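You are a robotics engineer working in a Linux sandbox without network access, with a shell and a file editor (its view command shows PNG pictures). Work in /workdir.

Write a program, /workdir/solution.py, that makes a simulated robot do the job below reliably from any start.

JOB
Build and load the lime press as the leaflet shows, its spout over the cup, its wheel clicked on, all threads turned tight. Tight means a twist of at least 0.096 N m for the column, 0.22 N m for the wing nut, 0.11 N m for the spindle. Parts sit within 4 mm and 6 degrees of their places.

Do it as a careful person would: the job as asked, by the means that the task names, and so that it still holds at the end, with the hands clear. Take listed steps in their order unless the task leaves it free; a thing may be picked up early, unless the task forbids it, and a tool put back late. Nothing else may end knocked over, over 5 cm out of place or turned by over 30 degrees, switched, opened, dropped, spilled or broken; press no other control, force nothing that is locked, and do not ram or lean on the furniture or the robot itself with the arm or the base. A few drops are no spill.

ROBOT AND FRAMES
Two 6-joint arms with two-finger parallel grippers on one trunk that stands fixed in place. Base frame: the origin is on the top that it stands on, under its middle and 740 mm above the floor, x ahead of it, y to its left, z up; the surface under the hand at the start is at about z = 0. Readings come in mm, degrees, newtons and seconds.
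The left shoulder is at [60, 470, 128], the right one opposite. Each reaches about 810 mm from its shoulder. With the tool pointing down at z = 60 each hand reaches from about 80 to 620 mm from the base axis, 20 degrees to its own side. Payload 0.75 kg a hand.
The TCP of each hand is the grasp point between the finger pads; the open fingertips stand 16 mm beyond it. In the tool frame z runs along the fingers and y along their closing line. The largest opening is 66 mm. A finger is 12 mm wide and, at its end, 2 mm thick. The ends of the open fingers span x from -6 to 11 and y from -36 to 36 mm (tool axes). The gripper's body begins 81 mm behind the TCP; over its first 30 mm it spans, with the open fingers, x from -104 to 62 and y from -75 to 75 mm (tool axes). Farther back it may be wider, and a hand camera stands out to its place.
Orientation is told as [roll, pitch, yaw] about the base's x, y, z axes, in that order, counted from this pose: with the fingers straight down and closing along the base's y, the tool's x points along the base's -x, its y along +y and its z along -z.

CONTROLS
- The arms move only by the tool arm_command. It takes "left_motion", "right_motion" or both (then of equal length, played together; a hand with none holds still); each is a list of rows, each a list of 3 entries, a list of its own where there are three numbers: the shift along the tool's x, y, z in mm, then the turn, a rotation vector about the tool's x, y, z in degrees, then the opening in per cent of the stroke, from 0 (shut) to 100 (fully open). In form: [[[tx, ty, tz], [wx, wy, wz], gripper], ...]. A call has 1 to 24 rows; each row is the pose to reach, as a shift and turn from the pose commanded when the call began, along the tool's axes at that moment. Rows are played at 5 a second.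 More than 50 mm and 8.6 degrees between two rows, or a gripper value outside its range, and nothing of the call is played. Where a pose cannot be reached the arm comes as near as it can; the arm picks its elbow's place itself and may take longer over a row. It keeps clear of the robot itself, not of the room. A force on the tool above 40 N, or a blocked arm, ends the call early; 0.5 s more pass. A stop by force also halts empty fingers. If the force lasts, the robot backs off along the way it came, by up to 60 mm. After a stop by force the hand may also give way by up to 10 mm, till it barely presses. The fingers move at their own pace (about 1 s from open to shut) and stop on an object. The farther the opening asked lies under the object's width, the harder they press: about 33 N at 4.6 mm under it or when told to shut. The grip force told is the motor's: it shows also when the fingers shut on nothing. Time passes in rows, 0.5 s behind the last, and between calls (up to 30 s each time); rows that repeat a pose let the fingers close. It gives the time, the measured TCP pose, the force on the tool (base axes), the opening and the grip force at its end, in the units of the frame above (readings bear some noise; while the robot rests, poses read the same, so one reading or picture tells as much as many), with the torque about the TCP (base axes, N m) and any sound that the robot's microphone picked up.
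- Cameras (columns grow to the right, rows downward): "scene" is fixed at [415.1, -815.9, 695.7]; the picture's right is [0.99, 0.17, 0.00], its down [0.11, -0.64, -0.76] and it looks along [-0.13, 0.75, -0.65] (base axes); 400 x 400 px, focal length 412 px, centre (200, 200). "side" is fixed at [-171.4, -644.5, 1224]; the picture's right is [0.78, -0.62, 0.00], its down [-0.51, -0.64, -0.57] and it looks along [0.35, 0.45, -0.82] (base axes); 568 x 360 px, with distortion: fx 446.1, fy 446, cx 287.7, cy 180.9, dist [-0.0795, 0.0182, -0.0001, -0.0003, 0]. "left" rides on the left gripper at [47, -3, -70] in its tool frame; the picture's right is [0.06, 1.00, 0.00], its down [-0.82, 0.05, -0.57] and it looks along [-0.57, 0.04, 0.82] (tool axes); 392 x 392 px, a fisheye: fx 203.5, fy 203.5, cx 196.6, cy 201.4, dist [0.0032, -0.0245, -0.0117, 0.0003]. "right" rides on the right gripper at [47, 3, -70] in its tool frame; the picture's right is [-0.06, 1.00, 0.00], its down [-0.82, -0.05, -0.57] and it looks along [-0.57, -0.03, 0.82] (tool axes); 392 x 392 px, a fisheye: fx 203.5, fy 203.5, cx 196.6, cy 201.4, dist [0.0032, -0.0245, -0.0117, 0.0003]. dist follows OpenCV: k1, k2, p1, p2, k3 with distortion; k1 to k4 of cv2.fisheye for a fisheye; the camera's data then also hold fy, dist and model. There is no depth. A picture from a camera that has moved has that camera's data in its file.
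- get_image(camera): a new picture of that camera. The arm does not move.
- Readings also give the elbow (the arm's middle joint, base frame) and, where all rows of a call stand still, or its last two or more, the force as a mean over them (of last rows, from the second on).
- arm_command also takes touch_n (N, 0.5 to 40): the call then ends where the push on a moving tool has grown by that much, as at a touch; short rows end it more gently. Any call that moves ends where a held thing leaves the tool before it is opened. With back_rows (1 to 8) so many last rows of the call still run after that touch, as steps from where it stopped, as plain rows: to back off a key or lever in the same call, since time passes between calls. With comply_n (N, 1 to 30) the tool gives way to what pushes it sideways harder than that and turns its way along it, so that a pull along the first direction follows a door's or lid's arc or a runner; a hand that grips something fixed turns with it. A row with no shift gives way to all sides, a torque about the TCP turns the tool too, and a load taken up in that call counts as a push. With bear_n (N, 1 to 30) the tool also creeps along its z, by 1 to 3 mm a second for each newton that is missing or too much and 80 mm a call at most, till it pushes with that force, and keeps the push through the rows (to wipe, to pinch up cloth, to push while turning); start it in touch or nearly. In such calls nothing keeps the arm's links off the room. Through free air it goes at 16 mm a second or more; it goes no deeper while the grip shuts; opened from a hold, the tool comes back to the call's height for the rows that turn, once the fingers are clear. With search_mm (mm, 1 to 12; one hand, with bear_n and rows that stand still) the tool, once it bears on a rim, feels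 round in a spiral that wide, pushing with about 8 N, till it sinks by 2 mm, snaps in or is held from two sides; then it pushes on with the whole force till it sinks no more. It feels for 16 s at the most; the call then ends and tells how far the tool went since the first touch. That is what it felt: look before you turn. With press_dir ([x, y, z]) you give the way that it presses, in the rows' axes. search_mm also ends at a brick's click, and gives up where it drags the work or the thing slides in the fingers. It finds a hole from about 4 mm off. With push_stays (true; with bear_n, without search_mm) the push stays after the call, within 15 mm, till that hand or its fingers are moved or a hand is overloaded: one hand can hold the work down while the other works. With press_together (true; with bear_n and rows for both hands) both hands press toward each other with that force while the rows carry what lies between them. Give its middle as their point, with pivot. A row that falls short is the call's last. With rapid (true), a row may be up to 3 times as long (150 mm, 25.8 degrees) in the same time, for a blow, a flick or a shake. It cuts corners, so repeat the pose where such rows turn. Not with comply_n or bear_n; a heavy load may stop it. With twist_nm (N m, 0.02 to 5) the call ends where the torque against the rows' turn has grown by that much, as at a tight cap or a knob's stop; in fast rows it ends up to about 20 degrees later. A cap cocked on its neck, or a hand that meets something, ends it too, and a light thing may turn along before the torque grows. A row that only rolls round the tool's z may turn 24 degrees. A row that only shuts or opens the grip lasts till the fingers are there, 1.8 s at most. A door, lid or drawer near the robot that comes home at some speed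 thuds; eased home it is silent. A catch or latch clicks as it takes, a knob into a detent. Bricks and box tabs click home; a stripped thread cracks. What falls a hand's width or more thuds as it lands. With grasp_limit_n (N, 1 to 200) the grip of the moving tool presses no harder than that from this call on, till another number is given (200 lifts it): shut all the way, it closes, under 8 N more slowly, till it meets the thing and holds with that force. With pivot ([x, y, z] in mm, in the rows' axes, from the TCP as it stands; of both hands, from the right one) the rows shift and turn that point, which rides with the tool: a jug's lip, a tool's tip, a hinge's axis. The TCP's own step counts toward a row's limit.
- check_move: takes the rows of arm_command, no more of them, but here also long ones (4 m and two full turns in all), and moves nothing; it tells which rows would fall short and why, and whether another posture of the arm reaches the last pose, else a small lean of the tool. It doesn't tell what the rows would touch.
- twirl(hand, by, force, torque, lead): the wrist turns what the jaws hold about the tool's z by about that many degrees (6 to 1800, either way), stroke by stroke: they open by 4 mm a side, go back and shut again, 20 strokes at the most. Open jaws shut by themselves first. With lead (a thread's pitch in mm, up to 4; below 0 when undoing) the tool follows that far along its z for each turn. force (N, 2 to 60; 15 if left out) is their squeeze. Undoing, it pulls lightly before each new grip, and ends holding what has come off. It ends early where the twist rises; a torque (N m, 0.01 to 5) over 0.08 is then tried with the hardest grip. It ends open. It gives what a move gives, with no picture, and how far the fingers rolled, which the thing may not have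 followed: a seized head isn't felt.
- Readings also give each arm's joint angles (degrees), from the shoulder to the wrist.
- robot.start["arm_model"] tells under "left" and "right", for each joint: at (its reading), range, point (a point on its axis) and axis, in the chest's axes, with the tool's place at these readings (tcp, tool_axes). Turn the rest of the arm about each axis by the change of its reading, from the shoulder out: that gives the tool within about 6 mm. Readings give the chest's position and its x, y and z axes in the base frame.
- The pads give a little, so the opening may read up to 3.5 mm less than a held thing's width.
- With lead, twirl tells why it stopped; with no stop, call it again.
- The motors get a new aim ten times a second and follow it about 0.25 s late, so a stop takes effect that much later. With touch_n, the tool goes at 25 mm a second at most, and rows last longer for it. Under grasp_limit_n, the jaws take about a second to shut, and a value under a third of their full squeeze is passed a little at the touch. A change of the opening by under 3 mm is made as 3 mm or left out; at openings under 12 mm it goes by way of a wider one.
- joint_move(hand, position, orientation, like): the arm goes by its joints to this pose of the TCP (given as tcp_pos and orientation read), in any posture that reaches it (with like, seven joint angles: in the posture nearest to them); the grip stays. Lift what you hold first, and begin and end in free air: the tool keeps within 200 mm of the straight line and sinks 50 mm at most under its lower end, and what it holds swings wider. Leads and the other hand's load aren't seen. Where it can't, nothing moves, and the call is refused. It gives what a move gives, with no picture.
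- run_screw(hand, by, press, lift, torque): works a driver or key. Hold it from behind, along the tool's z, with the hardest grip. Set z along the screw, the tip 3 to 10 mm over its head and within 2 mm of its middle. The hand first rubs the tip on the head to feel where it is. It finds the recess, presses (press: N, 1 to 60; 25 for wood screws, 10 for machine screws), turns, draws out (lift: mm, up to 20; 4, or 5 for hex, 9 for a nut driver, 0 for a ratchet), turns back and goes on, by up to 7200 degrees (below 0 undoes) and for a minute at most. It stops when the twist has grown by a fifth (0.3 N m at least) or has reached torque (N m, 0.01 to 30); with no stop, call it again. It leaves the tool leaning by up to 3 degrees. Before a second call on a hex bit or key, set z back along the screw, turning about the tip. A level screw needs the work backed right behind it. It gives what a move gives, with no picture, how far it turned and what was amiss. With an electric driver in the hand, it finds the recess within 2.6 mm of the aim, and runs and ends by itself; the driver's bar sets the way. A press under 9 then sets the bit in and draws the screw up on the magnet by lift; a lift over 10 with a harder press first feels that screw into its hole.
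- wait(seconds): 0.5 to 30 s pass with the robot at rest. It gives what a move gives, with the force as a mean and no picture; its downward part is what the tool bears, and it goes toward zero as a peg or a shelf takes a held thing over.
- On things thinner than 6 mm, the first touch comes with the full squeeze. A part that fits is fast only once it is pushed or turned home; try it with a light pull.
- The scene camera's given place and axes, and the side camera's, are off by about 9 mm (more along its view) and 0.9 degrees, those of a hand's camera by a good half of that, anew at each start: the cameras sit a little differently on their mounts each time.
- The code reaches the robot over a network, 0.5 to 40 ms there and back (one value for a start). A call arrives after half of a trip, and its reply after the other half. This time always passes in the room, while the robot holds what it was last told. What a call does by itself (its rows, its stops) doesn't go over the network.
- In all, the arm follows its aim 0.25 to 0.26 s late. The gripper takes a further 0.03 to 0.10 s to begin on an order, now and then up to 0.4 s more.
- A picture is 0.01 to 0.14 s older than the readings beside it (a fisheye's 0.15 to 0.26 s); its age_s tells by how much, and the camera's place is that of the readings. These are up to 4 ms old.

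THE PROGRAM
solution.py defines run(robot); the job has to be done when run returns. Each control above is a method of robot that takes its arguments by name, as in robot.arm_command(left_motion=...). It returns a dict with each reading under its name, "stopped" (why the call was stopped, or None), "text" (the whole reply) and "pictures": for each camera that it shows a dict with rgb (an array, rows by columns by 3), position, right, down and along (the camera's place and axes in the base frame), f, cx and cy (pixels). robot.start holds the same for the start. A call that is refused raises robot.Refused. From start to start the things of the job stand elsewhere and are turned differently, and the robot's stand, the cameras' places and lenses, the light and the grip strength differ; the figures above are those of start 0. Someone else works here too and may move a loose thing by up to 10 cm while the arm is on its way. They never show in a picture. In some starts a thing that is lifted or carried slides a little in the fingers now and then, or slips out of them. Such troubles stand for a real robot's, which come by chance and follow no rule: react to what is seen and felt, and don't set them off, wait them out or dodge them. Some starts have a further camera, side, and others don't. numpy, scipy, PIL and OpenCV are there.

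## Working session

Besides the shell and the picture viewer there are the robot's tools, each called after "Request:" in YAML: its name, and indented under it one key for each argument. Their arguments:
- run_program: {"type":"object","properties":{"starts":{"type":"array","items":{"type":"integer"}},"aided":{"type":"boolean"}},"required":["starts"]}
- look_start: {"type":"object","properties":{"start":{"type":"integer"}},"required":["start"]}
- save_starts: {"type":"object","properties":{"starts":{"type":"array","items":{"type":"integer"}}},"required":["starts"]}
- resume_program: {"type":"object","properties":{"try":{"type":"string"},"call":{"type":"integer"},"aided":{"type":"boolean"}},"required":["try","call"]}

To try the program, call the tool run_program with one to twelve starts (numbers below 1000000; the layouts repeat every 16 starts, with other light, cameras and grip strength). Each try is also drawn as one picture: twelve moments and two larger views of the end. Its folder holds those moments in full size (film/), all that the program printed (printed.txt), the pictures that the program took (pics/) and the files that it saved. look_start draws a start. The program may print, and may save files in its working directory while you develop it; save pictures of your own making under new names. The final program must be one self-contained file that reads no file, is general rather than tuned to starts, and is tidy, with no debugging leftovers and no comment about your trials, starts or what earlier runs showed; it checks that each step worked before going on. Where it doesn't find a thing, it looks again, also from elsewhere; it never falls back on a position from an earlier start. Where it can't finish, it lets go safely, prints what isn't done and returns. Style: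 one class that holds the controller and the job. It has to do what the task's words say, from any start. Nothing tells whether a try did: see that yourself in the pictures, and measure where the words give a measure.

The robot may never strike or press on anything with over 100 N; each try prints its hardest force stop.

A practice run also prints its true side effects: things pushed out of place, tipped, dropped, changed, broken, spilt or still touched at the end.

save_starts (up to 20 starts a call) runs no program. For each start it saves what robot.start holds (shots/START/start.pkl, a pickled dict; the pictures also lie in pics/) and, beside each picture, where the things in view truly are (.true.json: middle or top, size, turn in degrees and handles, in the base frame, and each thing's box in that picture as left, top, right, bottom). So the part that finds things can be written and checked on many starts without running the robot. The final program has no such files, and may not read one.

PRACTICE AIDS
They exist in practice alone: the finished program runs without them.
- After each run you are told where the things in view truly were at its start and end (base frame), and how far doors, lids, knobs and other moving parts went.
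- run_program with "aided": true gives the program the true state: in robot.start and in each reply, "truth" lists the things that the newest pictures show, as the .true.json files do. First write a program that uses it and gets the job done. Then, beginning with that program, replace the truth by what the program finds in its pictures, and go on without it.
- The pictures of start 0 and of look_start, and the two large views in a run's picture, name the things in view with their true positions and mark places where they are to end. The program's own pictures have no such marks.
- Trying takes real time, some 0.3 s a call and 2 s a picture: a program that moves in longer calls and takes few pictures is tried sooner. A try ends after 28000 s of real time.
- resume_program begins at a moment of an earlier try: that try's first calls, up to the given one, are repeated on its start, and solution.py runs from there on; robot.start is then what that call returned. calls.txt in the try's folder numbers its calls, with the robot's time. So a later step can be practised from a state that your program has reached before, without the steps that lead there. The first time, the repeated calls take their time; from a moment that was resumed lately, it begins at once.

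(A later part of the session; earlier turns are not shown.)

```bash
cd /workdir && cat src/a_geom.py src/c_parts.py src/n_sight.py src/o_stock.py
```

```text
"""Builds and loads the lime press with two arms, guided by the hand cameras."""
import contextlib
import itertools
from types import SimpleNamespace as Data

import cv2
import numpy as np
from scipy.spatial import ConvexHull

HANDS = ("left", "right")
OPEN = 66.0
DEBUG = True
X, Y, Z = np.eye(3)


# ---------------------------------------------------------------- poses (4 x 4, mm, degrees)

def unit(v):
    v = np.asarray(v, float)
    return v / (np.linalg.norm(v, axis=-1, keepdims=True) + 1e-12)


def norm(v):
    return float(np.linalg.norm(v))


def turn(vector):
    return cv2.Rodrigues(np.radians(np.asarray(vector, float)))[0]


def turn_vector(rotation):
    return np.degrees(cv2.Rodrigues(np.ascontiguousarray(rotation))[0].ravel())


def turn_onto(a, b):
    """The shortest turn that takes direction a to direction b."""
    axis = np.cross(a, b)
    return turn(unit(axis) * np.degrees(np.arctan2(norm(axis), np.dot(a, b))))


def angle(a, b):
    return float(np.degrees(np.arctan2(norm(np.cross(a, b)), np.dot(a, b))))


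def heading(v):
    return float(np.degrees(np.arctan2(v[1], v[0])))


def wrap(degrees, period=360):
    return (degrees + period / 2) % period - period / 2


def pose(position=(0, 0, 0), rotation=np.eye(3)):
    result = np.eye(4)
    result[:3, :3], result[:3, 3] = rotation, position
    return result


def inverse(frame):
    return pose(-frame[:3, :3].T @ frame[:3, 3], frame[:3, :3].T)


def place(frame, points):
    return np.asarray(points, float) @ frame[:3, :3].T + frame[:3, 3]


def moved(frame, shift):
    return pose(frame[:3, 3] + shift, frame[:3, :3])


def nudged(frame, step):
    """The frame shifted by step[:3] and turned about its origin by step[3:], in outer axes."""
    return pose(frame[:3, 3] + step[:3], turn(step[3:]) @ frame[:3, :3])


def difference(frame, other):
    """The step that nudges other onto frame."""
    return np.r_[frame[:3, 3] - other[:3, 3], turn_vector(frame[:3, :3] @ other[:3, :3].T)]


def swung(frame, centre, vector):
    rotation = turn(vector)
    return pose(centre + rotation @ (frame[:3, 3] - centre), rotation @ frame[:3, :3])


DOWN = np.diag([-1.0, 1.0, -1.0])


def tool_axes(yaw, lean=0.0):
    """Fingers down and closing level; a positive lean points them forward, away from the camera."""
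    return turn(Z * yaw) @ turn(-Y * lean) @ DOWN


# ---------------------------------------------------------------- the arms

UPPER_ARM, FOREARM, HAND_LENGTH = np.array([60.0, 0.0, 300.0]), 300.3, 199.8
WRIST_TO_TOOL = np.array([[0.0, 0.0, 1.0], [0.0, 1.0, 0.0], [-1.0, 0.0, 0.0]])
JOINT_PLAY = np.array([0.27, 0.55, 0.52, 0.2, 0.22, 0.36])
JOINT_LIMITS = np.array([[-170, -98, 24, -120, 18, -168], [170, 66, 172, 120, 121, 168]])


def arm_frames(shoulder, q):
    """Elbow, wrist, joint axes and tool pose for six joint angles (counted as on the right arm)."""
    waist = turn(Z * q[0])
    upper = waist @ turn(Y * q[1])
    fore = upper @ turn(Y * (q[2] - 90))
    rolled = fore @ turn(X * q[3])
    hand = rolled @ turn(Y * q[4])
    elbow = shoulder + upper @ UPPER_ARM
    wrist = elbow + fore[:, 0] * FOREARM
    axes = np.array([Z, waist[:, 1], waist[:, 1], fore[:, 0], rolled[:, 1], hand[:, 0]])
    return elbow, wrist, axes, pose(wrist + hand[:, 0] * HAND_LENGTH, hand @ turn(X * q[5]) @ WRIST_TO_TOOL)


def forward(shoulder, q):
    return arm_frames(shoulder, q)[3]


def joints_for(shoulder, tool):
    """Joint angles for a tool pose; beyond the reach the arm comes out straight."""
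    wrist = tool[:3, 3] - HAND_LENGTH * tool[:3, 2] - shoulder
    upper, bend = norm(UPPER_ARM), np.degrees(np.arctan2(UPPER_ARM[0], UPPER_ARM[2]))
    span = np.clip(norm(wrist), 20, upper + FOREARM - 1e-6)
    at_shoulder = np.degrees(np.arccos((upper ** 2 + span ** 2 - FOREARM ** 2) / (2 * upper * span)))
    at_elbow = np.degrees(np.arccos((upper ** 2 + FOREARM ** 2 - span ** 2) / (2 * upper * FOREARM)))
    q = [heading(wrist), angle(wrist, Z) - at_shoulder - bend, 180 - at_elbow + bend]
    m = (turn(Z * q[0]) @ turn(Y * (q[1] + q[2] - 90))).T @ tool[:3, :3] @ WRIST_TO_TOOL.T
    hand = [np.arctan2(m[1, 0], -m[2, 0]), np.arccos(np.clip(m[0, 0], -1, 1)), np.arctan2(m[0, 1], m[0, 2])]
    return np.r_[q, np.degrees(hand)]


def reach_to_spare(shoulder, tool):
    """How far a pose is from the end of the arm's reach (mm) or of a joint's range (degrees)."""
    q = joints_for(shoulder, tool)
    stretch = 603 - norm(tool[:3, 3] - HAND_LENGTH * tool[:3, 2] - shoulder)
    return min(stretch, np.delete(q - JOINT_LIMITS[0], 2).min(), (JOINT_LIMITS[1] - q).min())


def sag(shoulder, q):
    """How far the command has to lead each joint to carry the arm's own weight."""
    elbow, wrist, axes, tool = arm_frames(shoulder, q)
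    hand = place(tool, [-10, 0, -110])

    def lever(joint, pivot, mass):
        return axes[joint] @ np.cross(mass - pivot, -Z) / 300

    return -np.array([0, 0.2 * lever(1, shoulder, elbow) + 0.42 * lever(1, shoulder, hand),
                      0.52 * lever(2, elbow, hand), lever(3, wrist, hand), 0.75 * lever(4, wrist, hand), 0])


# ---------------------------------------------------------------- the parts (origin under the middle)

def shape(*solids, rims=(), hollow=None, cue=None, mark=None, faint=False, period=0, lies=(), tips=(), rests=()):
    """hollow: radius, floor and top of a well. cue: the material that shows on the solid mark (or on all).

    faint: on the bare table it has the table's colour. period: the turn about z after which it looks the same, 0 if round.
    lies: the tilts at which it rests when toppled. tips: from how far over it still falls upright, and onto its side.
    rests: for bright steel, the tilts and heights of its middle at which it can lie on the table and the boards.
    """
    height, solids[0].hollow = max(body.high[2] for body in solids), hollow
    return Data(solids=solids, rims=rims, hollow=hollow, cue=cue, marks=[mark] if mark else solids, faint=faint,
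                period=period, lies=lies, tips=tips, rests=rests, height=height, middle=Z * height / 2,
                gleams=cue == "steel" and bool(lies))


def wing(side):
    rim = ((7.5, 1), (13.3, 3.2), (19.5, 11.5), (18.6, 17.8), (15.2, 20.6), (10.5, 18), (7.3, 10))
    return solid([[side * x, y, z] for x, z in rim for y in (-1.6, 1.6)])


PLATE_TOP, RING_AT, PRESS_AT, STUD_SPAN, STUD_TOP = 18.0, -45.1, 22.9, 70.0, 34.0
LIME_ROOM, SURELY_IN = 4.6, 5.2
PEDESTAL = cylinder(30, PLATE_TOP, 60, (PRESS_AT, 0))
STUDS = [cylinder(3.7, PLATE_TOP, STUD_TOP, (PRESS_AT, side * STUD_SPAN)) for side in (1, -1)]
PLATE = box((-76.6, 76.6), (-99.1, 99.1), (10.6, PLATE_TOP))
BASE = shape(box((-78, 78), (-100, 100), (0, PLATE_TOP)), PEDESTAL, cylinder(27, PLATE_TOP, 25, (RING_AT, 0)), *STUDS)
LEAFLET = shape(solid([[x, y, z] for x, z in ((182, 0), (332, 260), (420, 0), (420, 260)) for y in (-232, 228)]))
TRAY = shape(box((-135, 135), (-120, 120), (0, 10)), box((81.6, 120.4), (-79.4, -40.6), (10, 41)),
             *(box((8, 52), (y - 4, y + 4), (10, 22)) for y in (-45, 45)),
             *(cylinder(4, 10, 25, (x, 88)) for x in (-95, -35)))
TABLE = box((-900, 900), (-900, 900), (-50, 0))
MAST = [cylinder(62, 0, 10), cylinder(60, 10, 45), cylinder(28, 45, 700)]
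COLUMN_PLACES = np.array([[100.0, 85.0, 10.0], [100.0, 25.0, 10.0]])
FULL_TRAY = shape(*TRAY.solids, box((16, 46), (-88, 88), (22, 34)), *(cylinder(9.6, 10, 148.5, at[:2]) for at in COLUMN_PLACES),
                  cue="tray", mark=TRAY.solids[0])
BOARD = shape(box((-135, 135), (-120, 120), (0, 10)), cue="white")

SHAPES = {
    "cup": shape(cylinder(21.9, 0, 36), rims=[circle(21.9, 36), circle(18.9, 36), circle(21.9, 0)], cue="blue",
                 mark=cylinder(21, 20, 36), lies=(90, 180), tips=(28, 28)),
    "pan": shape(cylinder(41.9, 8.3, 27), cylinder(33, 0, 8.3), box((38, 59.5), (-6.2, 6.2), (11, 18.6)),
                 rims=[circle(41.5, 27)], hollow=(41.1, 11.2, 27), cue="grey", period=360),
    "disc": shape(cylinder(25.3, 1.5, 8), rims=[circle(4.6, 8)], cue="black"),
    "basket": shape(cylinder(29.2, 0, 62), rims=[circle(28.8, 62), circle(28.8, 0)], hollow=(27.6, 0, 62), cue="grey",
                    mark=cylinder(29, 45, 62), faint=True, lies=(90,), tips=(22,)),
    "lime": shape(cylinder(22.6, 0, 12), rims=[circle(20.7, 12)], cue="green"),
    "plunger": shape(cylinder(25.3, 0.5, 10), cylinder(8.7, 10, 56), rims=[circle(8.7, 56), circle(25.3, 0.5)],
                     cue="wood", mark=cylinder(25, 6, 14), faint=True, lies=(110,), tips=(34,)),
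    "column": shape(cylinder(9.6, 0, 138.5), cylinder(3.9, 138.5, 167), rims=[circle(9.6, 138.5)], cue="steel",
                    mark=cylinder(9.6, 136, 144), faint=True, lies=(90,)),
    "crossbar": shape(box((-88, 88), (-15, 15), (0, 12)), cylinder(11.9, 12, 18), cue="red", period=180,
                      rims=[circle(6.7, 18), *(circle(4.4, 12, (x, 0)) for x in (-STUD_SPAN, STUD_SPAN))]),
    "washer": shape(cylinder(11, 0, 3), rims=[circle(4.85, 3)], cue="steel"),
    "nut": shape(cylinder(7.8, 0, 9.6), wing(1), wing(-1), cue="brass", period=180, lies=(90, 119), tips=(40,)),
    "spindle": shape(cylinder(5.8, 0, 50), cylinder(14, 50, 66), cylinder(5.6, 66, 78), cue="steel", lies=(81,),
                     rests=((81, 12), (81, 22), (69, 19), (93.5, 15.3))),
    "wheel": shape(solid(circle(28, 0), circle(28, 17), circle(26.3, 20), circle(22, 22)), cue="black",
                   lies=(90, 180), tips=(58, 8)),
}
SPOUT, SPOUT_AT = shape(box((-7, 10.5), (-6.2, 6.2), (0, 7.6))), pose([49, 0, 11])
TOP_RIMS = {"washer": ((11, 3),), "nut": ((7.8, 9.6), (4.2, 9.6)), "spindle": ((14, 66), (5.6, 78))}


def crossbar_with(fitted):
    """The crossbar on the columns' studs, with the round bodies of parts on it, each given as kind and place."""
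    studs = [(side * STUD_SPAN, 0) for side in (1, -1)]
    solids = [*SHAPES["crossbar"].solids, *(cylinder(3.9, 12, 28.5, at) for at in studs)]
    rims = [circle(6.7, 18), circle(11.9, 18), *(circle(3.6, 28.5, at) for at in studs),
            np.array([[-88.0, -15, 12], [88, -15, 12], [88, 15, 12], [-88, 15, 12]])]
    for kind, at in fitted:
        solids += [solid(body.corners + at) for body in SHAPES[kind].solids[:1 if kind == "nut" else None]]
        rims += [circle(radius, z) + at for radius, z in TOP_RIMS[kind]]
    return shape(*solids, rims=rims)


PAD = np.array([3.0, 0.0, 16.5])
# How far those parts that are prone to it may slide (mm) and swivel (degrees) between the pads.
SWIVELS = {"column": (9, 35), "washer": (3, 75)}
ANY_SPIN, LEANS = range(0, 360, 15), (0, 10, -10, 20, -20, 30, -30, 38, 46)


def grips(point, width, depth, squeeze=200, spins=ANY_SPIN, leans=LEANS, gap=16, cost=0, side=0, low=False):
    """Tool poses in a part's axes that hold it at a point, with the fingertips reaching depth beyond it.

    With a side of 90 or -90 the fingers close along the part's own axis. A low grip needs the tips on the floor.
    """
    return [Data(tool=pose(point - axes @ (PAD - Z * depth), axes), point=point, lean=lean, width=width, squeeze=squeeze,
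                 depth=depth, low=low, side=side, opening=min(OPEN, width + gap), cost=cost + 0.25 * abs(lean))
            for spin in spins for lean in leans for axes in [turn(X * side) @ tool_axes(spin, lean)]]


GRIPS = {
    "cup": (grips(Z * 27, 43.8, 11, squeeze=9)
            + grips(Z * 18, 43.8, 8, squeeze=9, leans=(56, 68, 135, 146, -56, -68, -135, -146), cost=30)),
    "pan": [grip for at in range(50, 320, 20)
            for grip in grips(turn(Z * at) @ [41.2, 0, 22], 1.6, 6, spins=(at + 90, at - 90), leans=LEANS[:7], gap=20)],
    "spout": grips(np.array([54.5, 0, 15]), 12.4, 5, squeeze=6, spins=(0, 180), leans=range(-45, 46, 15), gap=20),
    "disc": grips(Z * 5.5, 50.6, 4, gap=12, leans=LEANS[:8]),
    "basket": grips(Z * 50, 58.4, 11, squeeze=20) + grips(Z * 35, 58.4, 9, squeeze=20, leans=(54, 66, -54, -66), cost=30),
    "lime": grips(Z * 9, 45.2, 4, squeeze=5, leans=LEANS[:8]),
    "plunger": grips(Z * 49, 17.4, 8) + grips(Z * 34, 17.4, 6, leans=(68, 78, 88, -68, -78, -88), cost=30),
    "column": (grips(Z * 126, 19.2, 13, leans=LEANS + (56, 64, 75, -48, -56, -64))
               + [grip for at in (108, 88) for grip in grips(Z * at, 19.2, 7, leans=(46, 56, 64, 75), gap=12, cost=30)]
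               + [grip for at in (72, 45) for grip in grips(Z * at, 19.2, 7, leans=(70, 90, 110, -90), gap=12, cost=110 - at)]),
    "crossbar": grips(Z * 6.5, 30, 6, spins=(0, 180)),
    "washer": grips(Z * 1.5, 22, 3.5, low=True),
    "nut": (grips(Z * 5.5, 15.6, 4, spins=(0, 180))
            + grips(Z * 13, 39, 4.5, spins=(90, 270), leans=LEANS + (56,), gap=12)
            + grips(Z * 13, 39, 4.5, spins=(90, 270), leans=(75, 90, -75, -90), gap=12, cost=40)
            + [grip for side in (90, -90)
               for grip in grips(Z * 4.8, 9.6, -1, spins=(0, 180), leans=range(-45, 46, 15), gap=12, side=side)]),
    "spindle": (grips(Z * 58, 28, 8, leans=LEANS + (48, 56, -48, -56, -64)) + grips(Z * 58, 28, 8, leans=(64, 75), cost=15)
                + grips(Z * 38, 11.6, 4, leans=(64, 75, 90), gap=12, cost=40)),
    "wheel": grips(Z * 12, 56, 8) + grips(Z * 10, 56, 7, leans=(60, 75, 135, 146, -60, -75, -135, -146), cost=30),
}


def base_edges(eye):
    """The edges at which the base's red falls off: round the plate, at the ring and at the studs."""
    plate = line_edges(hull(PLATE.corners, eye), PLATE.centre, eye, spacing=0.018)
    pieces = [plate[(np.abs(plate[:, 0, 0]) < 68) | (np.abs(plate[:, 0, 1]) < 90)]]
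    out = circle(1, 0)
    along, near = np.cross(Z, out), out @ (eye - X * RING_AT) > 25
    for radius, side in ((24.0, -1), (26.7, 1)):
        points = X * RING_AT + out * radius + Z * (PLATE_TOP + 7.3 * (near == (side < 0)))[:, None]
        pieces.append(np.stack([points, points + 0.3 * along, points + 0.3 * side * out], 1))
    for stud in STUDS:
        edges = line_edges(hull(stud.corners, eye), stud.centre, eye)
        pieces.append(np.stack([edges[:, 0], edges[:, 1], 2 * edges[:, 0] - edges[:, 2]], 1))
    edges = np.vstack(pieces)
    return edges[~hidden(edges[:, 0], eye, PEDESTAL)]


# ---------------------------------------------------------------- room that the hand needs

def lattice(xs, ys, zs, spacing=16):
    axes = [np.linspace(low, high, int((high - low) / spacing) + 2) for low, high in (xs, ys, zs)]
    points = np.array(list(itertools.product(*axes)))
    return points[((points == points.min(0)) | (points == points.max(0))).any(1)]


HAND_POINTS = np.vstack([lattice((-42, 24), (-76, 76), (-110, -76)), lattice((-104, -42), (-24, 24), (-145, -84)),
                         lattice((30, 62), (-12, 12), (-96, -70)), lattice((-30, 30), (-30, 30), (-200, -125), 25)])
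FINGER_POINTS = np.vstack([lattice((back, front), (0, thick), (z, z + 0.01), 10)[::2] for z, back, front, thick in (
    (16.5, -1, 9, 2), (8, -4, 10, 4), (0, -7, 11, 7), (-12, -14, 12, 11), (-25, -22, 14, 14), (-40, -31, 17, 17),
    (-56, -40, 20, 19))])


def finger_points(width):
    right = FINGER_POINTS + Y * width / 2
    return np.vstack([right, right * [1, -1, 1]])


def surface_points(solids):
    points = []
    for body in solids:
        corners = body.corners[::max(1, len(body.corners) // 20)]
        for edge in ConvexHull(corners).simplices[:, :2]:
            a, b = corners[edge]
            points.append(np.linspace(a, b, int(norm(a - b) / 14) + 2))
    return np.unique(np.round(np.vstack(points), 1), axis=0)


def distance_to(obstacles, points):
    """The least distance of the points from any of these (frame, solids), at most 60 mm."""
    least = 60.0
    for frame, solids in obstacles:
        local = (points - frame[:3, 3]) @ frame[:3, :3]
        for body in solids:
            near = local[((local > body.low - least) & (local < body.high + least)).all(1)]
            if len(near):
                gaps = (near @ body.faces[:, :3].T + body.faces[:, 3]).max(1)
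                if body.hollow:
                    radius, floor, _ = body.hollow
                    gaps = np.maximum(gaps, np.minimum(radius - np.hypot(*near[:, :2].T), near[:, 2] - floor))
                least = min(least, gaps.min())
            if least < 0:
                return least
    return least


def distance_to_link(points, a, b):
    along = np.clip((points - a) @ (b - a) / norm(b - a) ** 2, 0, 1)
    return np.linalg.norm(points - a - along[:, None] * (b - a), axis=1).min()


def site(position, entry, step=2.0, release=0.0, yaw=0, sink=3.5, push=9.0, on=None, high=False, play=0.0,
         slack=(3.5, 4, 4, 5, 4)):
    """A seat in the base's axes, entered at the height entry; the hand lets go at the height release.

    The hand aims up to push past the entry. The load is in when it has sunk by sink under the rim; else it is tried a step aside.
    on: the loose part that it lies in. high: it is on the crossbar. play: how far a part can lie off its middle.
    slack: how far a part may be seen aside, above, below, tilted and turned, and still count as seated.
    """
    return Data(at=pose(position, turn(Z * yaw)), entry=entry, step=step, release=release, sink=sink, push=push, on=on,
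                play=play, slack=np.array(slack, float), high=high)


# How a threaded part is held (height on it, depth of the fingertips, shift along the pads, width, the widths that
# tell a good hold, opening, squeeze), its pitch, the rise of torque that tells the end of its thread and the torque,
# over the wrist's friction, that is tight.
THREADS = {
    "column": Data(height=126, depth=13, shift=0, width=19.2, held=(17, 21), opening=31, squeeze=16, pitch=1.25,
                   notice=0.06, tight=0.12),
    "nut": Data(height=6, depth=7, shift=1.5, width=15.6, held=(13.8, 16.2), opening=44, squeeze=200, pitch=1.25,
                notice=0.07, tight=0.31),
    "spindle": Data(height=58, depth=8, shift=0, width=28, held=(25.5, 31.5), opening=44, squeeze=14, pitch=5,
                    notice=0.08, tight=0.19),
}

    # ------------------------------------------------------------ looking

    def look(self, arm):
        self.reply = self.robot.wait(seconds=0.5)
        rgb = self.robot.get_image(camera=arm.name)["pictures"][arm.name]["rgb"]
        view = Data(arm=arm, lens=arm.lens, rgb=rgb, image=colour_image(rgb), joints=self.read_joints(arm),
                    width=self.width(arm), local=arm.local)
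        return self.aligned(view)

    def camera(self, view, errors, local):
        own = errors[view.arm.errors]
        return forward(view.arm.shoulder, view.joints + own[:6] + local) @ nudged(view.arm.mount, own[6:])

    def aligned(self, view):
        """Brings a view's camera pose and the mask of its own gripper up to date."""
        view.camera = self.camera(view, self.errors, view.local)
        view.mount = nudged(view.arm.mount, self.errors[view.arm.errors][6:])
        view.blocked = grown(gripper_mask(view.lens, view.mount, view.width, view.rgb.shape[:2]), 3)
        return view

    def learn_mount(self, arm, views):
        """Finds how the camera sits on the gripper from the outlines of the fingers."""
        sights = [Data(lens=arm.lens, image=dark_image(view.rgb), blocked=0 * view.blocked,
                       edges=lambda eye, width=view.width: finger_edges(width)) for view in views]
        prior = np.diag(ARM_DOUBT[6:] ** -2)
        result = fit(sights, lambda x: [inverse(nudged(arm.mount, x))] * len(views), prior, (30, 20, 12, 6, 3, 2))
        if result.support > 0.4:
            own = slice(arm.errors.start + 6, arm.errors.stop)
            self.errors[own] = result.x
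            self.doubt[own, own] = np.linalg.inv(result.information) + np.diag([0.2, 0.2, 0.5, 0.1, 0.1, 0.1]) ** 2

    def learn_from_base(self, view, reaches=(6, 4, 2.5), hiding=()):
        """Refines the errors of the arm and the place of the base from the base's edges in a view.

        Tells whether the base has been found, or None if too little of it shows.
        """
        blocked = self.aligned(view).blocked.copy()
        for frame, solids in hiding:
            paint(blocked, view.lens, inverse(view.camera) @ frame, solids)
        information = np.eye(33) / POSTURE_DOUBT ** 2
        information[:27, :27] = np.linalg.inv(self.doubt)

        def frames_of(x):
            errors = self.errors + x[:27]
            return [inverse(self.camera(view, errors, x[27:])) @ self.base(errors)]

        sight = Data(lens=view.lens, image=red_image(view.rgb), blocked=grown(blocked, 3), edges=base_edges)
        result = fit([sight], frames_of, information, reaches)
        if result.count < 30 or result.support < 0.45:
            return False if result.count > 60 and result.support < 0.3 else None
        self.errors = self.errors + result.x[:27]
        self.doubt = np.linalg.inv(result.information)[:27, :27]
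        view.local = result.x[27:]
        self.aligned(view)
        self.follow_base()
        return True

    def follow_base(self):
        for part in self.parts:
            if part.seat is not None:
                part.frame = self.press() @ part.seat

    def survey(self, arm, shift=0):
        """Views of the arm's half of the table."""
        views = []
        for azimuth, radius, lean in ((48, 440, 8), (46, 290, 0), (14, 290, 0), (20, 440, 5)):
            with contextlib.suppress(Trouble):
                self.travel(arm, self.facing(arm, azimuth + shift, radius, 245, lean))
                views.append(self.look(arm))
        return views

    def look_round(self, shift):
        return [view for arm in self.arms.values() for view in self.survey(arm, shift)]

    def viewpoint(self, target, yaw, lean, distance):
        """The tool pose that shows a point at this distance from the camera, clear of the fingers."""
        axes = tool_axes(yaw, lean)
        return pose(target - axes @ ([47, 0, -70] + distance * unit([-0.3, 0, 1])), axes)

    def calibrate(self):
        """Looks the table over, finds the base and learns from it how far the arms' readings are off."""
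        left, right = self.arms.values()
        views = []
        for arm in (left, right):
            own = self.survey(arm)
            self.learn_mount(arm, own)
            arm.white = white_of([self.aligned(view) for view in own])
            views += own
        patch = find_patch(views, "red", PLATE_TOP, 4)
        if patch is None:
            patch = find_patch(views + self.look_round(15), "red", PLATE_TOP, 8)
        if patch is None:
            raise Trouble("the base is not to be seen")
        self.place_base(pose(patch[:3, 3], turn(Z * wrap(heading(patch[:3, 1]), 180))))
        for arm in (right, left):
            for roll, lean, distance in ((0, 12, 300), (55, 10, 280), (0, 30, 300)):
                views.append(self.view_base(arm, roll, lean, distance, 225))
            self.park(arm)
        for view in views[:8]:
            self.learn_from_base(view, (10, 6, 4, 2.5))
        return [self.aligned(view) for view in views]

    def find_base_again(self, arm):
        """Looks at the base from farther off and, where it has been moved, takes up its new place."""
        views, self.drift = [], np.eye(4)
        self.doubt[24:, 24:] += np.diag([10, 10, 4]) ** 2
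        for roll in (0, 40, -40):
            views.append(self.view_base(arm, roll, 15, 330, 280))
            if sum(bool(view.fitted) for view in views) > 1:
                return
        before = self.base_guess, self.errors.copy(), self.doubt.copy()
        self.place_base(search_base(self.base(), views))
        if sum(bool(self.learn_from_base(view, (10, 6, 4, 2.5), self.in_view())) for view in views) < 2:
            self.base_guess, self.errors, self.doubt = before
            self.follow_base()

    def place_base(self, guess):
        """Starts from a rough guess of the base's place."""
        self.base_guess, self.errors[24:], self.doubt[24:], self.doubt[:, 24:] = guess, 0, 0, 0
        self.doubt[24:, 24:] = np.diag([15, 15, 4]) ** 2
        self.follow_base()

    def view_base(self, arm, roll, lean, distance, lowest):
        middle = place(self.base(), [0, 0, PLATE_TOP])
        azimuth = heading(middle - arm.shoulder)
        goal = self.viewpoint(middle, azimuth - arm.side * roll, lean, distance)
        goal = moved(goal, Z * max(0.0, lowest - goal[2, 3]))
        while reach_to_spare(arm.shoulder, goal) < 5 and norm((goal[:3, 3] - arm.shoulder)[:2]) > 350:
            goal = moved(goal, turn(Z * azimuth) @ X * -10)
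        self.travel(arm, goal)
        view = self.look(arm)
        view.fitted = self.learn_from_base(view, (22, 14, 8, 5, 3, 2.5), self.in_view() if self.started else ())
        return view

    # ------------------------------------------------------------ finding the parts

    def take_stock(self, views):
        """Notes where the boards and all parts lie."""
        for kind, form, full, closing in (("board", BOARD, BOARD, 4), ("tray", TRAY, FULL_TRAY, 11)):
            patch = find_patch(views, full.cue, 10, closing, self.is_free)
            if patch is not None:
                showing = best_views(full, patch, views, 4)
                fits = [fit_board(full, patch @ pose(rotation=turn(Z * yaw)), showing, 75, 6) for yaw in (0, 90, 180, 270)]
                self.boards[kind] = Data(frame=max(fits, key=evidence).frame, shape=form)
        for kind in STOCK:
            part = Data(kind=kind, shape=SHAPES[kind], frame=None, site=None, seat=None, source=None, hints=None,
                        misses=[], failures=[], fallen=False, attempt=0)
            self.parts.append(part)
            part.frame = next(iter(self.spot(part, views)), None)

    def is_free(self, point, part=None):
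        """Whether a loose part may lie here: not under the leaflet, within the press or within another part."""
        x, y, z = place(inverse(self.base()), point)
        x -= 0.55 * max(0.0, z - 20)
        others = self.placed([part]) + [(self.base(), BASE.solids[1:] if part and part.fallen else BASE.solids)]
        return (not (x > 186 and abs(y) < 212 + 35 * (x > 200)) and distance_to(others, point[None]) > 3
                and all(norm(point[:2] - arm.shoulder[:2]) > 105 for arm in self.arms.values())
                and point[0] > (-50 if self.started else 70) and abs(point[1]) < 590 and norm(point[:2]) > 70
                and not (part and sum(norm(point - miss) < 15 for miss in part.misses) > 1))

    def spot(self, part, views):
        """The free places at which the views may show a part, the likeliest first."""
        if not views:
            return []
        form = part.shape
        known, outlined = self.placed([part]) + [(self.base(), BASE.solids[part.fallen and form.cue != "red":])], []
        if part.fallen and (form.faint or form.gleams):
            found = outlined_places(form, [masked(view, known) for view in views], self.obstacles([part]))
            outlined = [frame for _, frame in found if self.is_free(place(frame, form.middle), part)]
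            if form.faint:
                return outlined
        known.append((self.base(), LEAFLET.solids))
        if form.cue == "steel" and "board" in self.boards:
            known.append((self.boards["board"].frame, BOARD.solids))
        views = [masked(view, known) for view in views]
        tilts = form.lies if part.kind == "spindle" else (0, *form.lies[:part.fallen or part.kind == "nut"])
        levels = (5, 20) if part.fallen else (20,) if part.kind == "washer" else (5,)
        frames = sightings(form, views, tilts, levels, lambda point: self.is_free(point, part), self.floors())
        if part.kind == "column" and "tray" in self.boards:
            stands = [pose(point) for point in place(self.boards["tray"].frame, COLUMN_PLACES)]
            frames = [frame for frame in stands if self.is_free(place(frame, form.middle), part)] + frames
        return frames[:2] + outlined[:1] + frames[2:]
```

```bash
cd /workdir && sed -n 385,445p runs/035_start62/printed.txt | cut -c1-220; echo; grep -h "FLIP" runs/035_start*/printed.txt | cut -c1-200; for s in runs/035_start*; do echo $s $(grep -c . $s/calls.txt) bar_low=$(grep -E "^  bar 0\.([0-2]|3[0-2])" $s/printed.txt | wc -l) missed=$(grep -c "  missed" $s/printed.txt) $(grep "  wind" $s/printed.txt | awk '{printf "%s:%s ", $2, $5}'); done
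```

```text
  stroke 8 gone 179 left 1.9 M 0.09 w 15.0 [ 1.6 -1.3 -1.6] ([24.4, -74.2, 184.0], 152.0, 2)
  stroke 9 gone 179 left 1.3 M 0.07 w 15.0 [ 0.6 -1.5 -1.5] ([23.4, -74.4, 184.0], -28.0, 2)
  bar 0.51 337 [-2.  -3.1  1.3  0. ]
  stroke 10 gone 180 left 0.6 M 0.07 w 15.0 [ 2.1 -1.9 -1.6] ([24.4, -74.2, 183.0], 152.0, 2)
  stroke 11 gone 180 left 0.0 M 0.08 w 15.0 [ 1.3 -1.2 -1.6] ([24.4, -74.2, 182.0], -28.0, 2)
  bar 0.51 320 [-1.7 -3.1  1.6 -0. ]
  [1975 2655s] stops so far: 1, the hardest at 40 N / stopped in row 6 (right hand): the torque grew by the amount asked
  stroke 12 gone 56 left 0.0 M -0.17 w 15.0 [ 0.  -1.2 -1.3] ([23.4, -74.4, 182.0], -66.0, 2)
  tight [0.21, 0.26, 0.25, 0.28, 0.41] w 15.0 ([23.4, -74.4, 182.0], -81.0, 2)
TRUE fasten nut ([24.4, -74.2, 182.0], -81.0, 2)
== mark 1984 t=2664 wall=3491 nut
  measure spindle [ 474.9 -355.4   22.3] [-0.98, -0.11, 0.15] support 0.34 colour 0.46
  measure spindle [ 474.7 -355.4   22.3] [-0.98, -0.11, 0.15] support 0.34 colour 0.45
  measure spindle [ 474.7 -355.5   22.4] [-0.98, -0.11, 0.15] support 0.34 colour 0.45
    free [ 472.5 -354.    26.8] [-0.98, -0.05, 0.21] score 0.14 support 0.37
    free [ 476.6 -362.7   27.5] [1.0, 0.07, 0.04] score 0.06 support 0.07
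    free [ 453.7 -376.5   33.1] [-0.57, -0.55, -0.6] score 0.06 support 0.19
  measure spindle [ 472.5 -354.    26.8] [-0.98, -0.05, 0.21] support 0.33 colour 0.52
    free [ 473.7 -355.2   25.3] [-0.98, -0.09, 0.18] score 0.15 support 0.38
    free [ 457.1 -369.    41.5] [-0.42, -0.61, -0.67] score 0.07 support 0.23
    free [ 477.2 -333.9   67.7] [0.7, -0.52, -0.5] score 0.07 support 0.22
  measure spindle [ 474.8 -355.4   22. ] [-0.98, -0.12, 0.15] support 0.44 colour 0.54
    free [ 474.2 -354.1   23.4] [-0.98, -0.06, 0.16] score 0.12 support 0.32
    free [ 467.7 -374.3   37.3] [-0.06, -0.73, 0.68] score 0.10 support 0.28
    free [ 446.8 -360.7   53.4] [0.28, 0.0, -0.96] score 0.07 support 0.25
  measure spindle [ 474.7 -354.    22.2] [-0.99, -0.06, 0.16] support 0.45 colour 0.58
  nudge [ 1.  -0.3  0. ] [ 424.  -340.4   28.5] cost 232
    free [ 491.9 -358.9   23.5] [-0.93, -0.07, 0.36] score 0.09 support 0.11
    free [ 513.3 -344.   120.3] [0.48, -0.86, -0.19] score 0.07 support 0.01
    free [ 501.7 -341.4  115.1] [0.13, 0.69, -0.71] score 0.07 support 0.13
  measure spindle [ 497.4 -356.4   19.1] [-0.93, -0.1, 0.36] support 0.26 colour 0.42
    free [ 496.2 -360.3   21.9] [-0.93, -0.05, 0.36] score 0.10 support 0.21
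    free [ 498.4 -384.2   43.8] [-0.71, -0.44, 0.55] score 0.07 support 0.21
    free [ 512.2 -344.4  120.3] [0.49, -0.85, -0.2] score 0.07 support 0.00
  measure spindle [ 500.9 -358.9   21.7] [-0.99, 0.0, 0.16] support 0.21 colour 0.43
    free [ 495.  -360.8   20.9] [-0.92, -0.06, 0.39] score 0.10 support 0.24
    free [ 513.9 -344.3  119.6] [0.39, -0.91, -0.15] score 0.08 support 0.01
    free [ 501.1 -370.7   27.2] [0.96, 0.12, -0.26] score 0.06 support 0.09
  measure spindle [ 495.  -360.8   20.9] [-0.92, -0.06, 0.39] support 0.22 colour 0.38
    free [ 498.  -366.8   20.9] [-0.94, 0.05, 0.35] score 0.12 support 0.12
    free [ 463.9 -379.    41.4] [0.26, 0.75, -0.61] score 0.08 support 0.22
    free [ 478.2 -375.8   43.2] [-0.64, -0.31, 0.7] score 0.07 support 0.17
  measure spindle [ 485.3 -362.4   21.9] [-0.98, -0.12, 0.16] support 0.19 colour 0.22
    free [ 497.3 -366.    21.4] [-0.94, 0.03, 0.35] score 0.12 support 0.16
    free [ 486.5 -403.2   48.4] [-0.77, 0.61, 0.18] score 0.08 support 0.03
    free [ 474.1 -361.4   32.2] [-0.83, 0.51, 0.23] score 0.08 support 0.12
  measure spindle [ 497.3 -366.    21.4] [-0.94, 0.03, 0.35] support 0.20 colour 0.29
    free [ 498.9 -366.3   20.4] [-0.94, 0.03, 0.33] score 0.12 support 0.10
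    free [ 478.7 -362.7   30.6] [-0.89, 0.42, 0.18] score 0.08 support 0.13
    free [ 464.2 -379.2   41.3] [0.29, 0.72, -0.63] score 0.08 support 0.23
  measure spindle [ 464.2 -379.2   41.3] [0.29, 0.72, -0.63] support 0.19 colour 0.09
    free [ 497.5 -361.    21. ] [-0.95, -0.07, 0.31] score 0.17 support 0.34
    free [ 509.4 -385.9   20.3] [-0.49, 0.87, -0.0] score 0.08 support 0.08
    free [ 463.7 -367.    30.2] [0.94, 0.25, -0.24] score 0.08 support 0.10
  measure spindle [ 498.7 -361.8   19. ] [-0.93, -0.03, 0.36] support 0.39 colour 0.56
no hand can take the spindle to its place.
    free [ 497.3 -359.4   22.7] [-0.96, -0.08, 0.28] score 0.11 support 0.37
    free [ 509.7 -331.3  128.7] [-0.18, 0.59, -0.79] score 0.09 support 0.24
    free [ 496.6 -343.   103.8] [-0.23, 0.13, -0.96] score 0.09 support 0.30
  measure spindle [ 496.  -356.4   19. ] [-0.93, -0.13, 0.35] support 0.32 colour 0.35
    free [ 496.6 -358.8   22.5] [-0.94, -0.11, 0.31] score 0.11 support 0.35

FLIP []
FLIP []
FLIPPED []
FLIP []
FLIP []
FLIPPED []
FLIP []
FLIP []
FLIPPED []
FLIP []
FLIP []
FLIPPED []
runs/035_start48 1384 bar_low=0 missed=0 column:0.4 column:0.4 nut:0.3 nut:0.1 spindle:6.1
runs/035_start49 1739 bar_low=1 missed=1 column:0.3 column:0.4 nut:0.3 nut:0.5 spindle:11.8
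runs/035_start50 1735 bar_low=0 missed=0 column:0.5 column:0.1 nut:0.6 nut:0.2 spindle:4.0
runs/035_start51 1654 bar_low=0 missed=1 column:0.2 column:0.5 nut:0.4 nut:0.4 spindle:12.3
runs/035_start52 1741 bar_low=0 missed=12 column:0.6 column:6.2 nut:0.6 nut:10.1 spindle:4.3
runs/035_start53 1533 bar_low=0 missed=0 column:0.1 column:0.7 nut:0.5 nut:0.1 spindle:12.8
runs/035_start54 1894 bar_low=0 missed=0 column:0.3 column:0.4 nut:0.2 nut:0.8 spindle:13.4
runs/035_start55 1468 bar_low=0 missed=2 column:5.4 column:0.6 nut:8.2 nut:0.4 spindle:1.2
runs/035_start56 1840 bar_low=0 missed=3 column:0.3 column:0.3 nut:0.4 nut:0.2 spindle:12.3
runs/035_start57 2343 bar_low=0 missed=5 column:0.3 column:0.2 nut:0.4 nut:0.4 nut:0.2 spindle:4.0
runs/035_start58 1147 bar_low=0 missed=0
runs/035_start62 2802 bar_low=7 missed=23 column:5.5 column:0.3 nut:8.3 nut:8.3 nut:10.4 nut:0.5 nut:0.2
```

```bash
cd /workdir && for s in runs/035_start*; do echo "--- $s"; grep -E "^[a-zA-Z].*\.$|FAILED|ALL DONE" $s/printed.txt | grep -v "^TRUE" | cut -c1-110 | tr '\n' '|'; echo; done
```

```text
--- runs/035_start48
the lime is not where it was seen.|something is in the way to the nut.|ALL DONE|
--- runs/035_start49
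the lime is not where it was seen.|the lime does not sit in its place.|the crossbar is not where it should be.|the spindle does not go into its place.|ALL DONE|
--- runs/035_start50
the lime does not sit in its place.|no hand can take the wheel to its place.|ALL DONE|
--- runs/035_start51
the basket has slipped out of the fingers.|the plunger has slipped out of the fingers.|the washer has slipped out of the fingers.|the washer is not in the fingers.|the wheel has slipped out of the fingers.|ALL DONE|
--- runs/035_start52
the disc has slipped out of the fingers.|ALL DONE|
--- runs/035_start53
ALL DONE|
--- runs/035_start54
the lime is not where it was seen.|the washer has swivelled in the fingers.|the washer does not go into its place.|the nut is not where it was seen.|ALL DONE|
--- runs/035_start55
the wheel has slipped out of the fingers.|ALL DONE|
--- runs/035_start56
the basket is not where it was seen.|no hand can take the washer to its place.|ALL DONE|
--- runs/035_start57
the lime has slipped out of the fingers.|the nut does not go into its place.|the nut is not on its thread.|ALL DONE|
--- runs/035_start58
the disc does not sit in its place.|the disc is not in the fingers.|the basket does not sit in its place.|the spout is not over the cup.|the spout is not over the cup.|the spout is not over the cup.|the spout is not over the cup.|the spout is not over the cup.|the spout is not over the cup.|the spout is not over the cup.|FAILED the pan cannot be fitted|
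--- runs/035_start62
the column has swivelled in the fingers.|the nut is not on its thread.|the nut is not on its thread.|the nut is not on its thread.|no hand can take the spindle to its place.|the spindle is not to be found.|no hand can take the spindle to its place.|the spindle is not to be found.|FAILED the spindle cannot be fitted|
```

```bash
cd /workdir && grep -c "base False" runs/035_start*/printed.txt | tr '\n' ' '; echo; awk '/wind nut left|wind nut right/{c++} c==2' runs/035_start52/printed.txt | grep -v "^  bar\|^  base" | head -34 | cut -c1-170; echo ----57; grep -n -B14 -A3 "the nut is not on its thread" runs/035_start57/printed.txt | cut -c1-190; echo; grep -B1 -h "  missed" runs/035_start{49,51,55,56}/printed.txt | cut -c1-150
```

```text
runs/035_start48/printed.txt:0 runs/035_start49/printed.txt:0 runs/035_start50/printed.txt:0 runs/035_start51/printed.txt:0 runs/035_start52/printed.txt:0 runs/035_start53/printed.txt:0 runs/035_start54/printed.txt:0 runs/035_start55/printed.txt:0 runs/035_start56/printed.txt:0 runs/035_start57/printed.txt:0 runs/035_start58/printed.txt:0 runs/035_start62/printed.txt:0 
  wind nut right lean 10.1 start -94 friction 0.02
  stroke 0 gone 180 left 6.9 M 0.07 w 15.7 [-0.4 -1.2  1.1] ([23.0, -70.0, 188.0], -34.0, 0)
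  missed 17.9 [-1.3 -1.4 -7.1]
  missed 17.9 [-1.  -1.5 -8.1]
  missed 18.2 [-0.9 -1.8 -6.8]
  stroke 1 gone 180 left 6.3 M 0.05 w 15.7 [ 0.9 -2.5  1.9] ([23.0, -70.0, 188.0], 135.0, 0)
  stroke 2 gone 180 left 5.6 M 0.06 w 15.1 [ 0.3 -1.1 -3.7] ([23.0, -69.0, 187.0], -42.0, 0)
  stroke 3 gone 180 left 5.0 M 0.12 w 15.4 [ 0.1 -1.1 -2.7] ([23.0, -69.0, 186.0], 136.0, 0)
  missed 17.9 [-1.9 -1.8 -4.4]
  missed 17.9 [-1.3 -2.3 -4.8]
  stroke 4 gone 179 left 4.4 M 0.08 w 15.4 [ 0.4 -1.9  3.8] ([23.0, -69.0, 186.0], -43.0, 0)
  stroke 5 gone 180 left 3.8 M 0.10 w 15.7 [-0.3 -1.8 -0.1] ([22.0, -70.0, 185.0], 136.0, 0)
  missed 17.6 [-1.4 -2.2 -4.4]
  stroke 6 gone 179 left 3.1 M 0.07 w 15.7 [-0.3 -0.8 -1.1] ([22.0, -69.0, 184.0], -44.0, 0)
  stroke 7 gone 179 left 2.5 M 0.12 w 15.1 [-0.7 -1.   3.9] ([23.0, -69.0, 184.0], 137.0, 0)
  missed 17.6 [-1.5 -2.  -4.1]
  [1272 1804s] stopped in row 6 (right hand): the torque grew by the amount asked
  stroke 8 gone 116 left 2.1 M -0.04 w 15.1 [-0.1 -0.9 -2.1] ([22.0, -70.0, 183.0], 22.0, 0)
  not tight [0.06, 0.11, 0.1, 0.08, 0.07, 0.11, 0.08, 0.07, 0.07, 0.09, 0.09, 0.07, 0.05, 0.06, 0.05, 0.09, 0.06, 0.04, 0.06, 0.06, 0.08, 0.03, 0.04, 0.04, 0.03, 0.01] w 
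  missed 36.1 [  0.5   2.  -10.9]
  missed 36.4 [1.3 0.6 0.4]
  stroke 9 gone 179 left 1.1 M 0.09 w 15.1 [-0.3 -0.6  0.7] ([22.0, -70.0, 182.0], 97.0, 0)
  stroke 10 gone 180 left 0.5 M 0.08 w 14.8 [ 0.7 -1.9  1.7] ([22.0, -69.0, 182.0], -82.0, 0)
  [1346 1896s] stopped in row 1 (right hand): the held thing left the tool
  missed 13.4 [-1.5 -0.7  9.9]
  [1356 1911s] stopped in row 13 (right hand): the torque grew by the amount asked
  stroke 11 gone 133 left 0.0 M -0.10 w 15.1 [ 2.7 -1.9  1.4] ([22.0, -69.0, 181.0], 152.0, 0)
  missed 11.8 [ 2.2 -4.1  6.4]
  missed 18.8 [ 2.2 -3.2 -3.8]
  tight [0.15, 0.11, 0.08, 0.04, 0.08, 0.1, 0.15, 0.15, 0.22, 0.29, 0.4] w 15.4 ([23.0, -69.0, 181.0], 141.0, 0)
TRUE fasten nut ([22.0, -69.0, 181.0], 141.0, 0)
== mark 1399 t=1964 wall=2752 nut
  measure spindle [ 402.8 -556.1   11.2] [-0.99, -0.03, 0.16] support 0.04 colour 0.40
  measure spindle [ 321.  -554.1   11.1] [-0.99, -0.05, 0.16] support 0.05 colour 0.47
----57
215-  poke [ 1.5 -0.8  4.1] at [ 0.3  0.8 14.1] reached 0.0 [3.2, 3.1, 6.0]
216-the nut does not go into its place.
217-  hold 0.29 67 [-0.4 -0.1  0.2 -0.6 -0.1  2.9]
218-  poke [0. 0. 0.] at [-0.3 -0.7 20.9] reached 4.2 [2.4, 2.4, 7.8]
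219-  poke [ 0.2 -0.   4.2] at [-0.4  0.6 20.2] reached -0.0 [4.3, 4.4, 5.4]
220-  poke [1.5 0.7 4.2] at [ 0.4  0.  13.7] reached -0.1 [2.7, 3.1, 4.3]
221-  poke [0.2 1.5 4.2] at [-0.2  0.5 17.1] reached -6.5 [2.0, 5.0, 4.1]
222-  [1650 1421s] heard: thud
223-  wind nut left lean 0.4 start 1 friction 0.04
224-  missed 10.8 [0.1 0.4 3.4]
225-  missed 10.8 [-0.2 -0.   5.5]
226-  missed 10.8 [ 0.2  0.5 -0.6]
227-  missed 10.8 [-0.1  0.2 -5.2]
228-  missed 10.8 [-0.5  0.7  1.9]
229:the nut is not on its thread.
230-  measure nut [318.2  44.1 180.6] [-0.0, 0.0, 1.0] support 0.41 colour 0.00
231-  measure nut [266.7  91.2   7. ] [0.0, -0.0, 1.0] support 0.67 colour 0.50
232-  measure nut [264.5  82.3  40.1] [-0.21, 0.21, 0.96] support 0.53 colour 0.27

  stroke 12 gone 180 left 0.1 M 0.06 w 14.8 [-2.3 -0.3 -2.2] ([22.0, 70.0, 181.0], -17.0, 0)
  missed 20.4 [-0.8  0.3 -5.3]
--
  stroke 4 gone 179 left 4.4 M 0.07 w 14.9 [-0.3 -2.3 -0.6] ([22.2, -69.6, 186.0], 94.0, 0)
  missed 20.8 [ 0.3 -0.8 -5.3]
--
  stroke 7 gone 179 left 2.6 M 0.07 w 14.8 [-0.7 -0.7  0.9] ([22.0, 70.0, 184.0], 96.0, 0)
  missed 31.2 [ 1.  -0.1 -7.1]
  missed 34.3 [ 0.5  0.6 -4.8]
--
  stroke 4 gone 179 left 4.4 M 0.12 w 14.8 [-2.6  1.1  0.1] ([22.0, 70.0, 186.0], 170.0, 0)
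  missed 20.4 [-0.4  0.2 -3.5]
  stroke 5 gone 179 left 3.8 M 0.08 w 14.8 [-1.6  0.9  0.6] ([23.0, 70.0, 185.0], -10.0, 0)
  missed 20.4 [-3.6  1.6 -4.2]
  stroke 6 gone 179 left 3.1 M 0.11 w 14.8 [-1.7  0.8 -0.6] ([23.0, 70.0, 185.0], 170.0, 0)
  missed 20.4 [-0.1 -0.7 -4.5]
```

```bash
cd /workdir && grep -n -B12 -A8 "no hand can take the wheel" runs/035_start50/printed.txt | cut -c1-170; grep -n -B8 -A8 "no hand can take the washer" runs/035_start56/printed.txt | cut -c1-170; grep -n "== mark" runs/035_start57/printed.txt | tr '\n' ' '
```

```text
296-  measure wheel [ 485.  -461.5   29. ] [-0.81, -0.58, -0.02] support 0.81 colour 0.51
297-  stand up at [ 382.5 -498.2   16. ] tilt 35 tool [-1.9  0.  -9.8]
298-  plan wheel right lean 46 w 56 cost 29
299-  last look 0.73 0.84 [-0.4 -0.3 -0.2  0.2 -0.2  0.1] [-0.9 -0.6  0.8  0.1 -0.2  0.1]
300-  grasp [ 0.9  0.1 -0.5 -0.3 -0.2  0.1] w 55.0 f 32.6 [1.1, -0.7, -0.3]
301-  put [ 1.3 -0.7 -1.3 -0.3 -0.2  0.2] [-1.5, 1.1, 8.7] 55.0
302-  measure wheel [ 380.2 -500.9   12.7] [0.0, 0.0, -1.0] support 0.82 colour 0.77
303-  stand up at [ 481.  -476.3   28.7] tilt 92 tool [-8.   0.  -5.9]
304-  plan wheel right lean 146 w 56 cost 78
305-  last look 0.79 0.88 [ 0.4  0.3  0.6  0.4  0.6 -0. ] [ 0.4  0.1  0.3 -0.1 -0.1 -0.1]
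306-  grasp [ 0.2 -0.1 -0.8  0.1 -0.2  0.1] w 55.0 f 32.8 [3.8, -0.1, 0.6]
307-  put [ 2.6  0.6  2.6 -0.2 -1.2  0.3] [-3.5, -0.9, 15.1] 55.0
308:no hand can take the wheel to its place.
309-  measure wheel [ 492.9 -471.2   31. ] [0.82, 0.57, 0.02] support 0.93 colour 0.39
310-  measure wheel [ 492.4 -471.1   31.1] [0.82, 0.57, 0.02] support 0.91 colour 0.50
311-  stand up at [ 382.5 -498.2   16. ] tilt 35 tool [-1.9  0.  -9.8]
312-  plan wheel right lean 46 w 56 cost 23
313-  last look 0.91 0.94 [ 0.3 -0.  -0.7 -0.2  0.4 -0.1] [ 0.1 -0.2  0.1 -0.4  0.5  0.2]
314-  grasp [-0.7  0.1 -0.1  0.2 -0.  -0.4] w 55.0 f 32.8 [1.2, -0.1, -0.8]
315-  put [ 0.3  0.6 -4.4 -0.1  0.  -0. ] [-1.3, -0.7, 5.7] 54.6
316-  measure wheel [ 393.1 -498.1   13. ] [-0.0, -0.01, 1.0] support 0.95 colour 0.71
185-  measure washer [ 424.6 -471.8    1.6] [0.0, -0.0, 1.0] support 0.82 colour 0.72
186-  nudge [1. 0. 0.] [ 407.6 -471.8   20.5] cost 90
187-  measure washer [ 461.8 -477.9    4.5] [0.01, -0.25, 0.97] support 0.10 colour 0.00
188-  measure washer [ 424.3 -471.5    1.3] [-0.0, -0.0, 1.0] support 0.87 colour 0.73
189-  measure washer [ 424.4 -471.6    1.5] [0.0, -0.0, 1.0] support 0.82 colour 0.72
190-  nudge [-1.  0.  0.] [ 454.8 -471.6   18.5] cost 90
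191-  measure washer [ 416.1 -471.5    1.7] [0.0, 0.0, 1.0] support 0.69 colour 0.68
192-  nudge [1. 0. 0.] [ 404.6 -471.5   18.5] cost 90
193:no hand can take the washer to its place.
194-  measure washer [ 427.6 -483.7   -3.5] [0.0, -0.0, 1.0] support 0.15 colour 0.12
195-  measure washer [ 415.6 -471.3    1.6] [0.0, 0.0, 1.0] support 0.86 colour 0.75
196-  measure washer [ 416.2 -471.4    1.5] [-0.0, 0.0, 1.0] support 0.63 colour 0.73
197-  measure washer [ 416.  -471.5    1.4] [0.0, 0.0, 1.0] support 0.64 colour 0.74
198-  nudge [-0. -1.  0.] [ 419.  -453.5   20.5] cost 90
199-  measure washer [ 422.1 -509.    -2.6] [-0.0, -0.27, 0.96] support 0.13 colour 0.00
200-  measure washer [ 416.  -471.5    1.5] [0.0, 0.0, 1.0] support 0.76 colour 0.78
201-  measure washer [ 415.7 -471.7    1.2] [0.0, -0.0, 1.0] support 0.79 colour 0.74
1:== mark 64 t=99 wall=214  11:== mark 99 t=145 wall=265 cup 20:== mark 135 t=193 wall=317 pan 23:== mark 140 t=198 wall=323 pan 32:== mark 175 t=240 wall=372 disc 41:== mark 204 t=277 wall=411 basket 64:== mark 312 t=409 wall=539 lime 88:== mark 436 t=561 wall=691 lime 109:== mark 513 t=665 wall=804 plunger 116:== mark 557 t=722 wall=890 pan 136:== mark 670 t=887 wall=1117 column 156:== mark 777 t=1037 wall=1318 column 166:== mark 814 t=1086 wall=1377 crossbar 178:== mark 865 t=1145 wall=1463 washer 187:== mark 897 t=1188 wall=1512 washer 259:== mark 1919 t=1805 wall=2451 nut 285:== mark 2123 t=2073 wall=2899 nut 305:== mark 2254 t=2258 wall=3153 spindle 328:== mark 2342 t=2377 wall=3279 wheel 
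```

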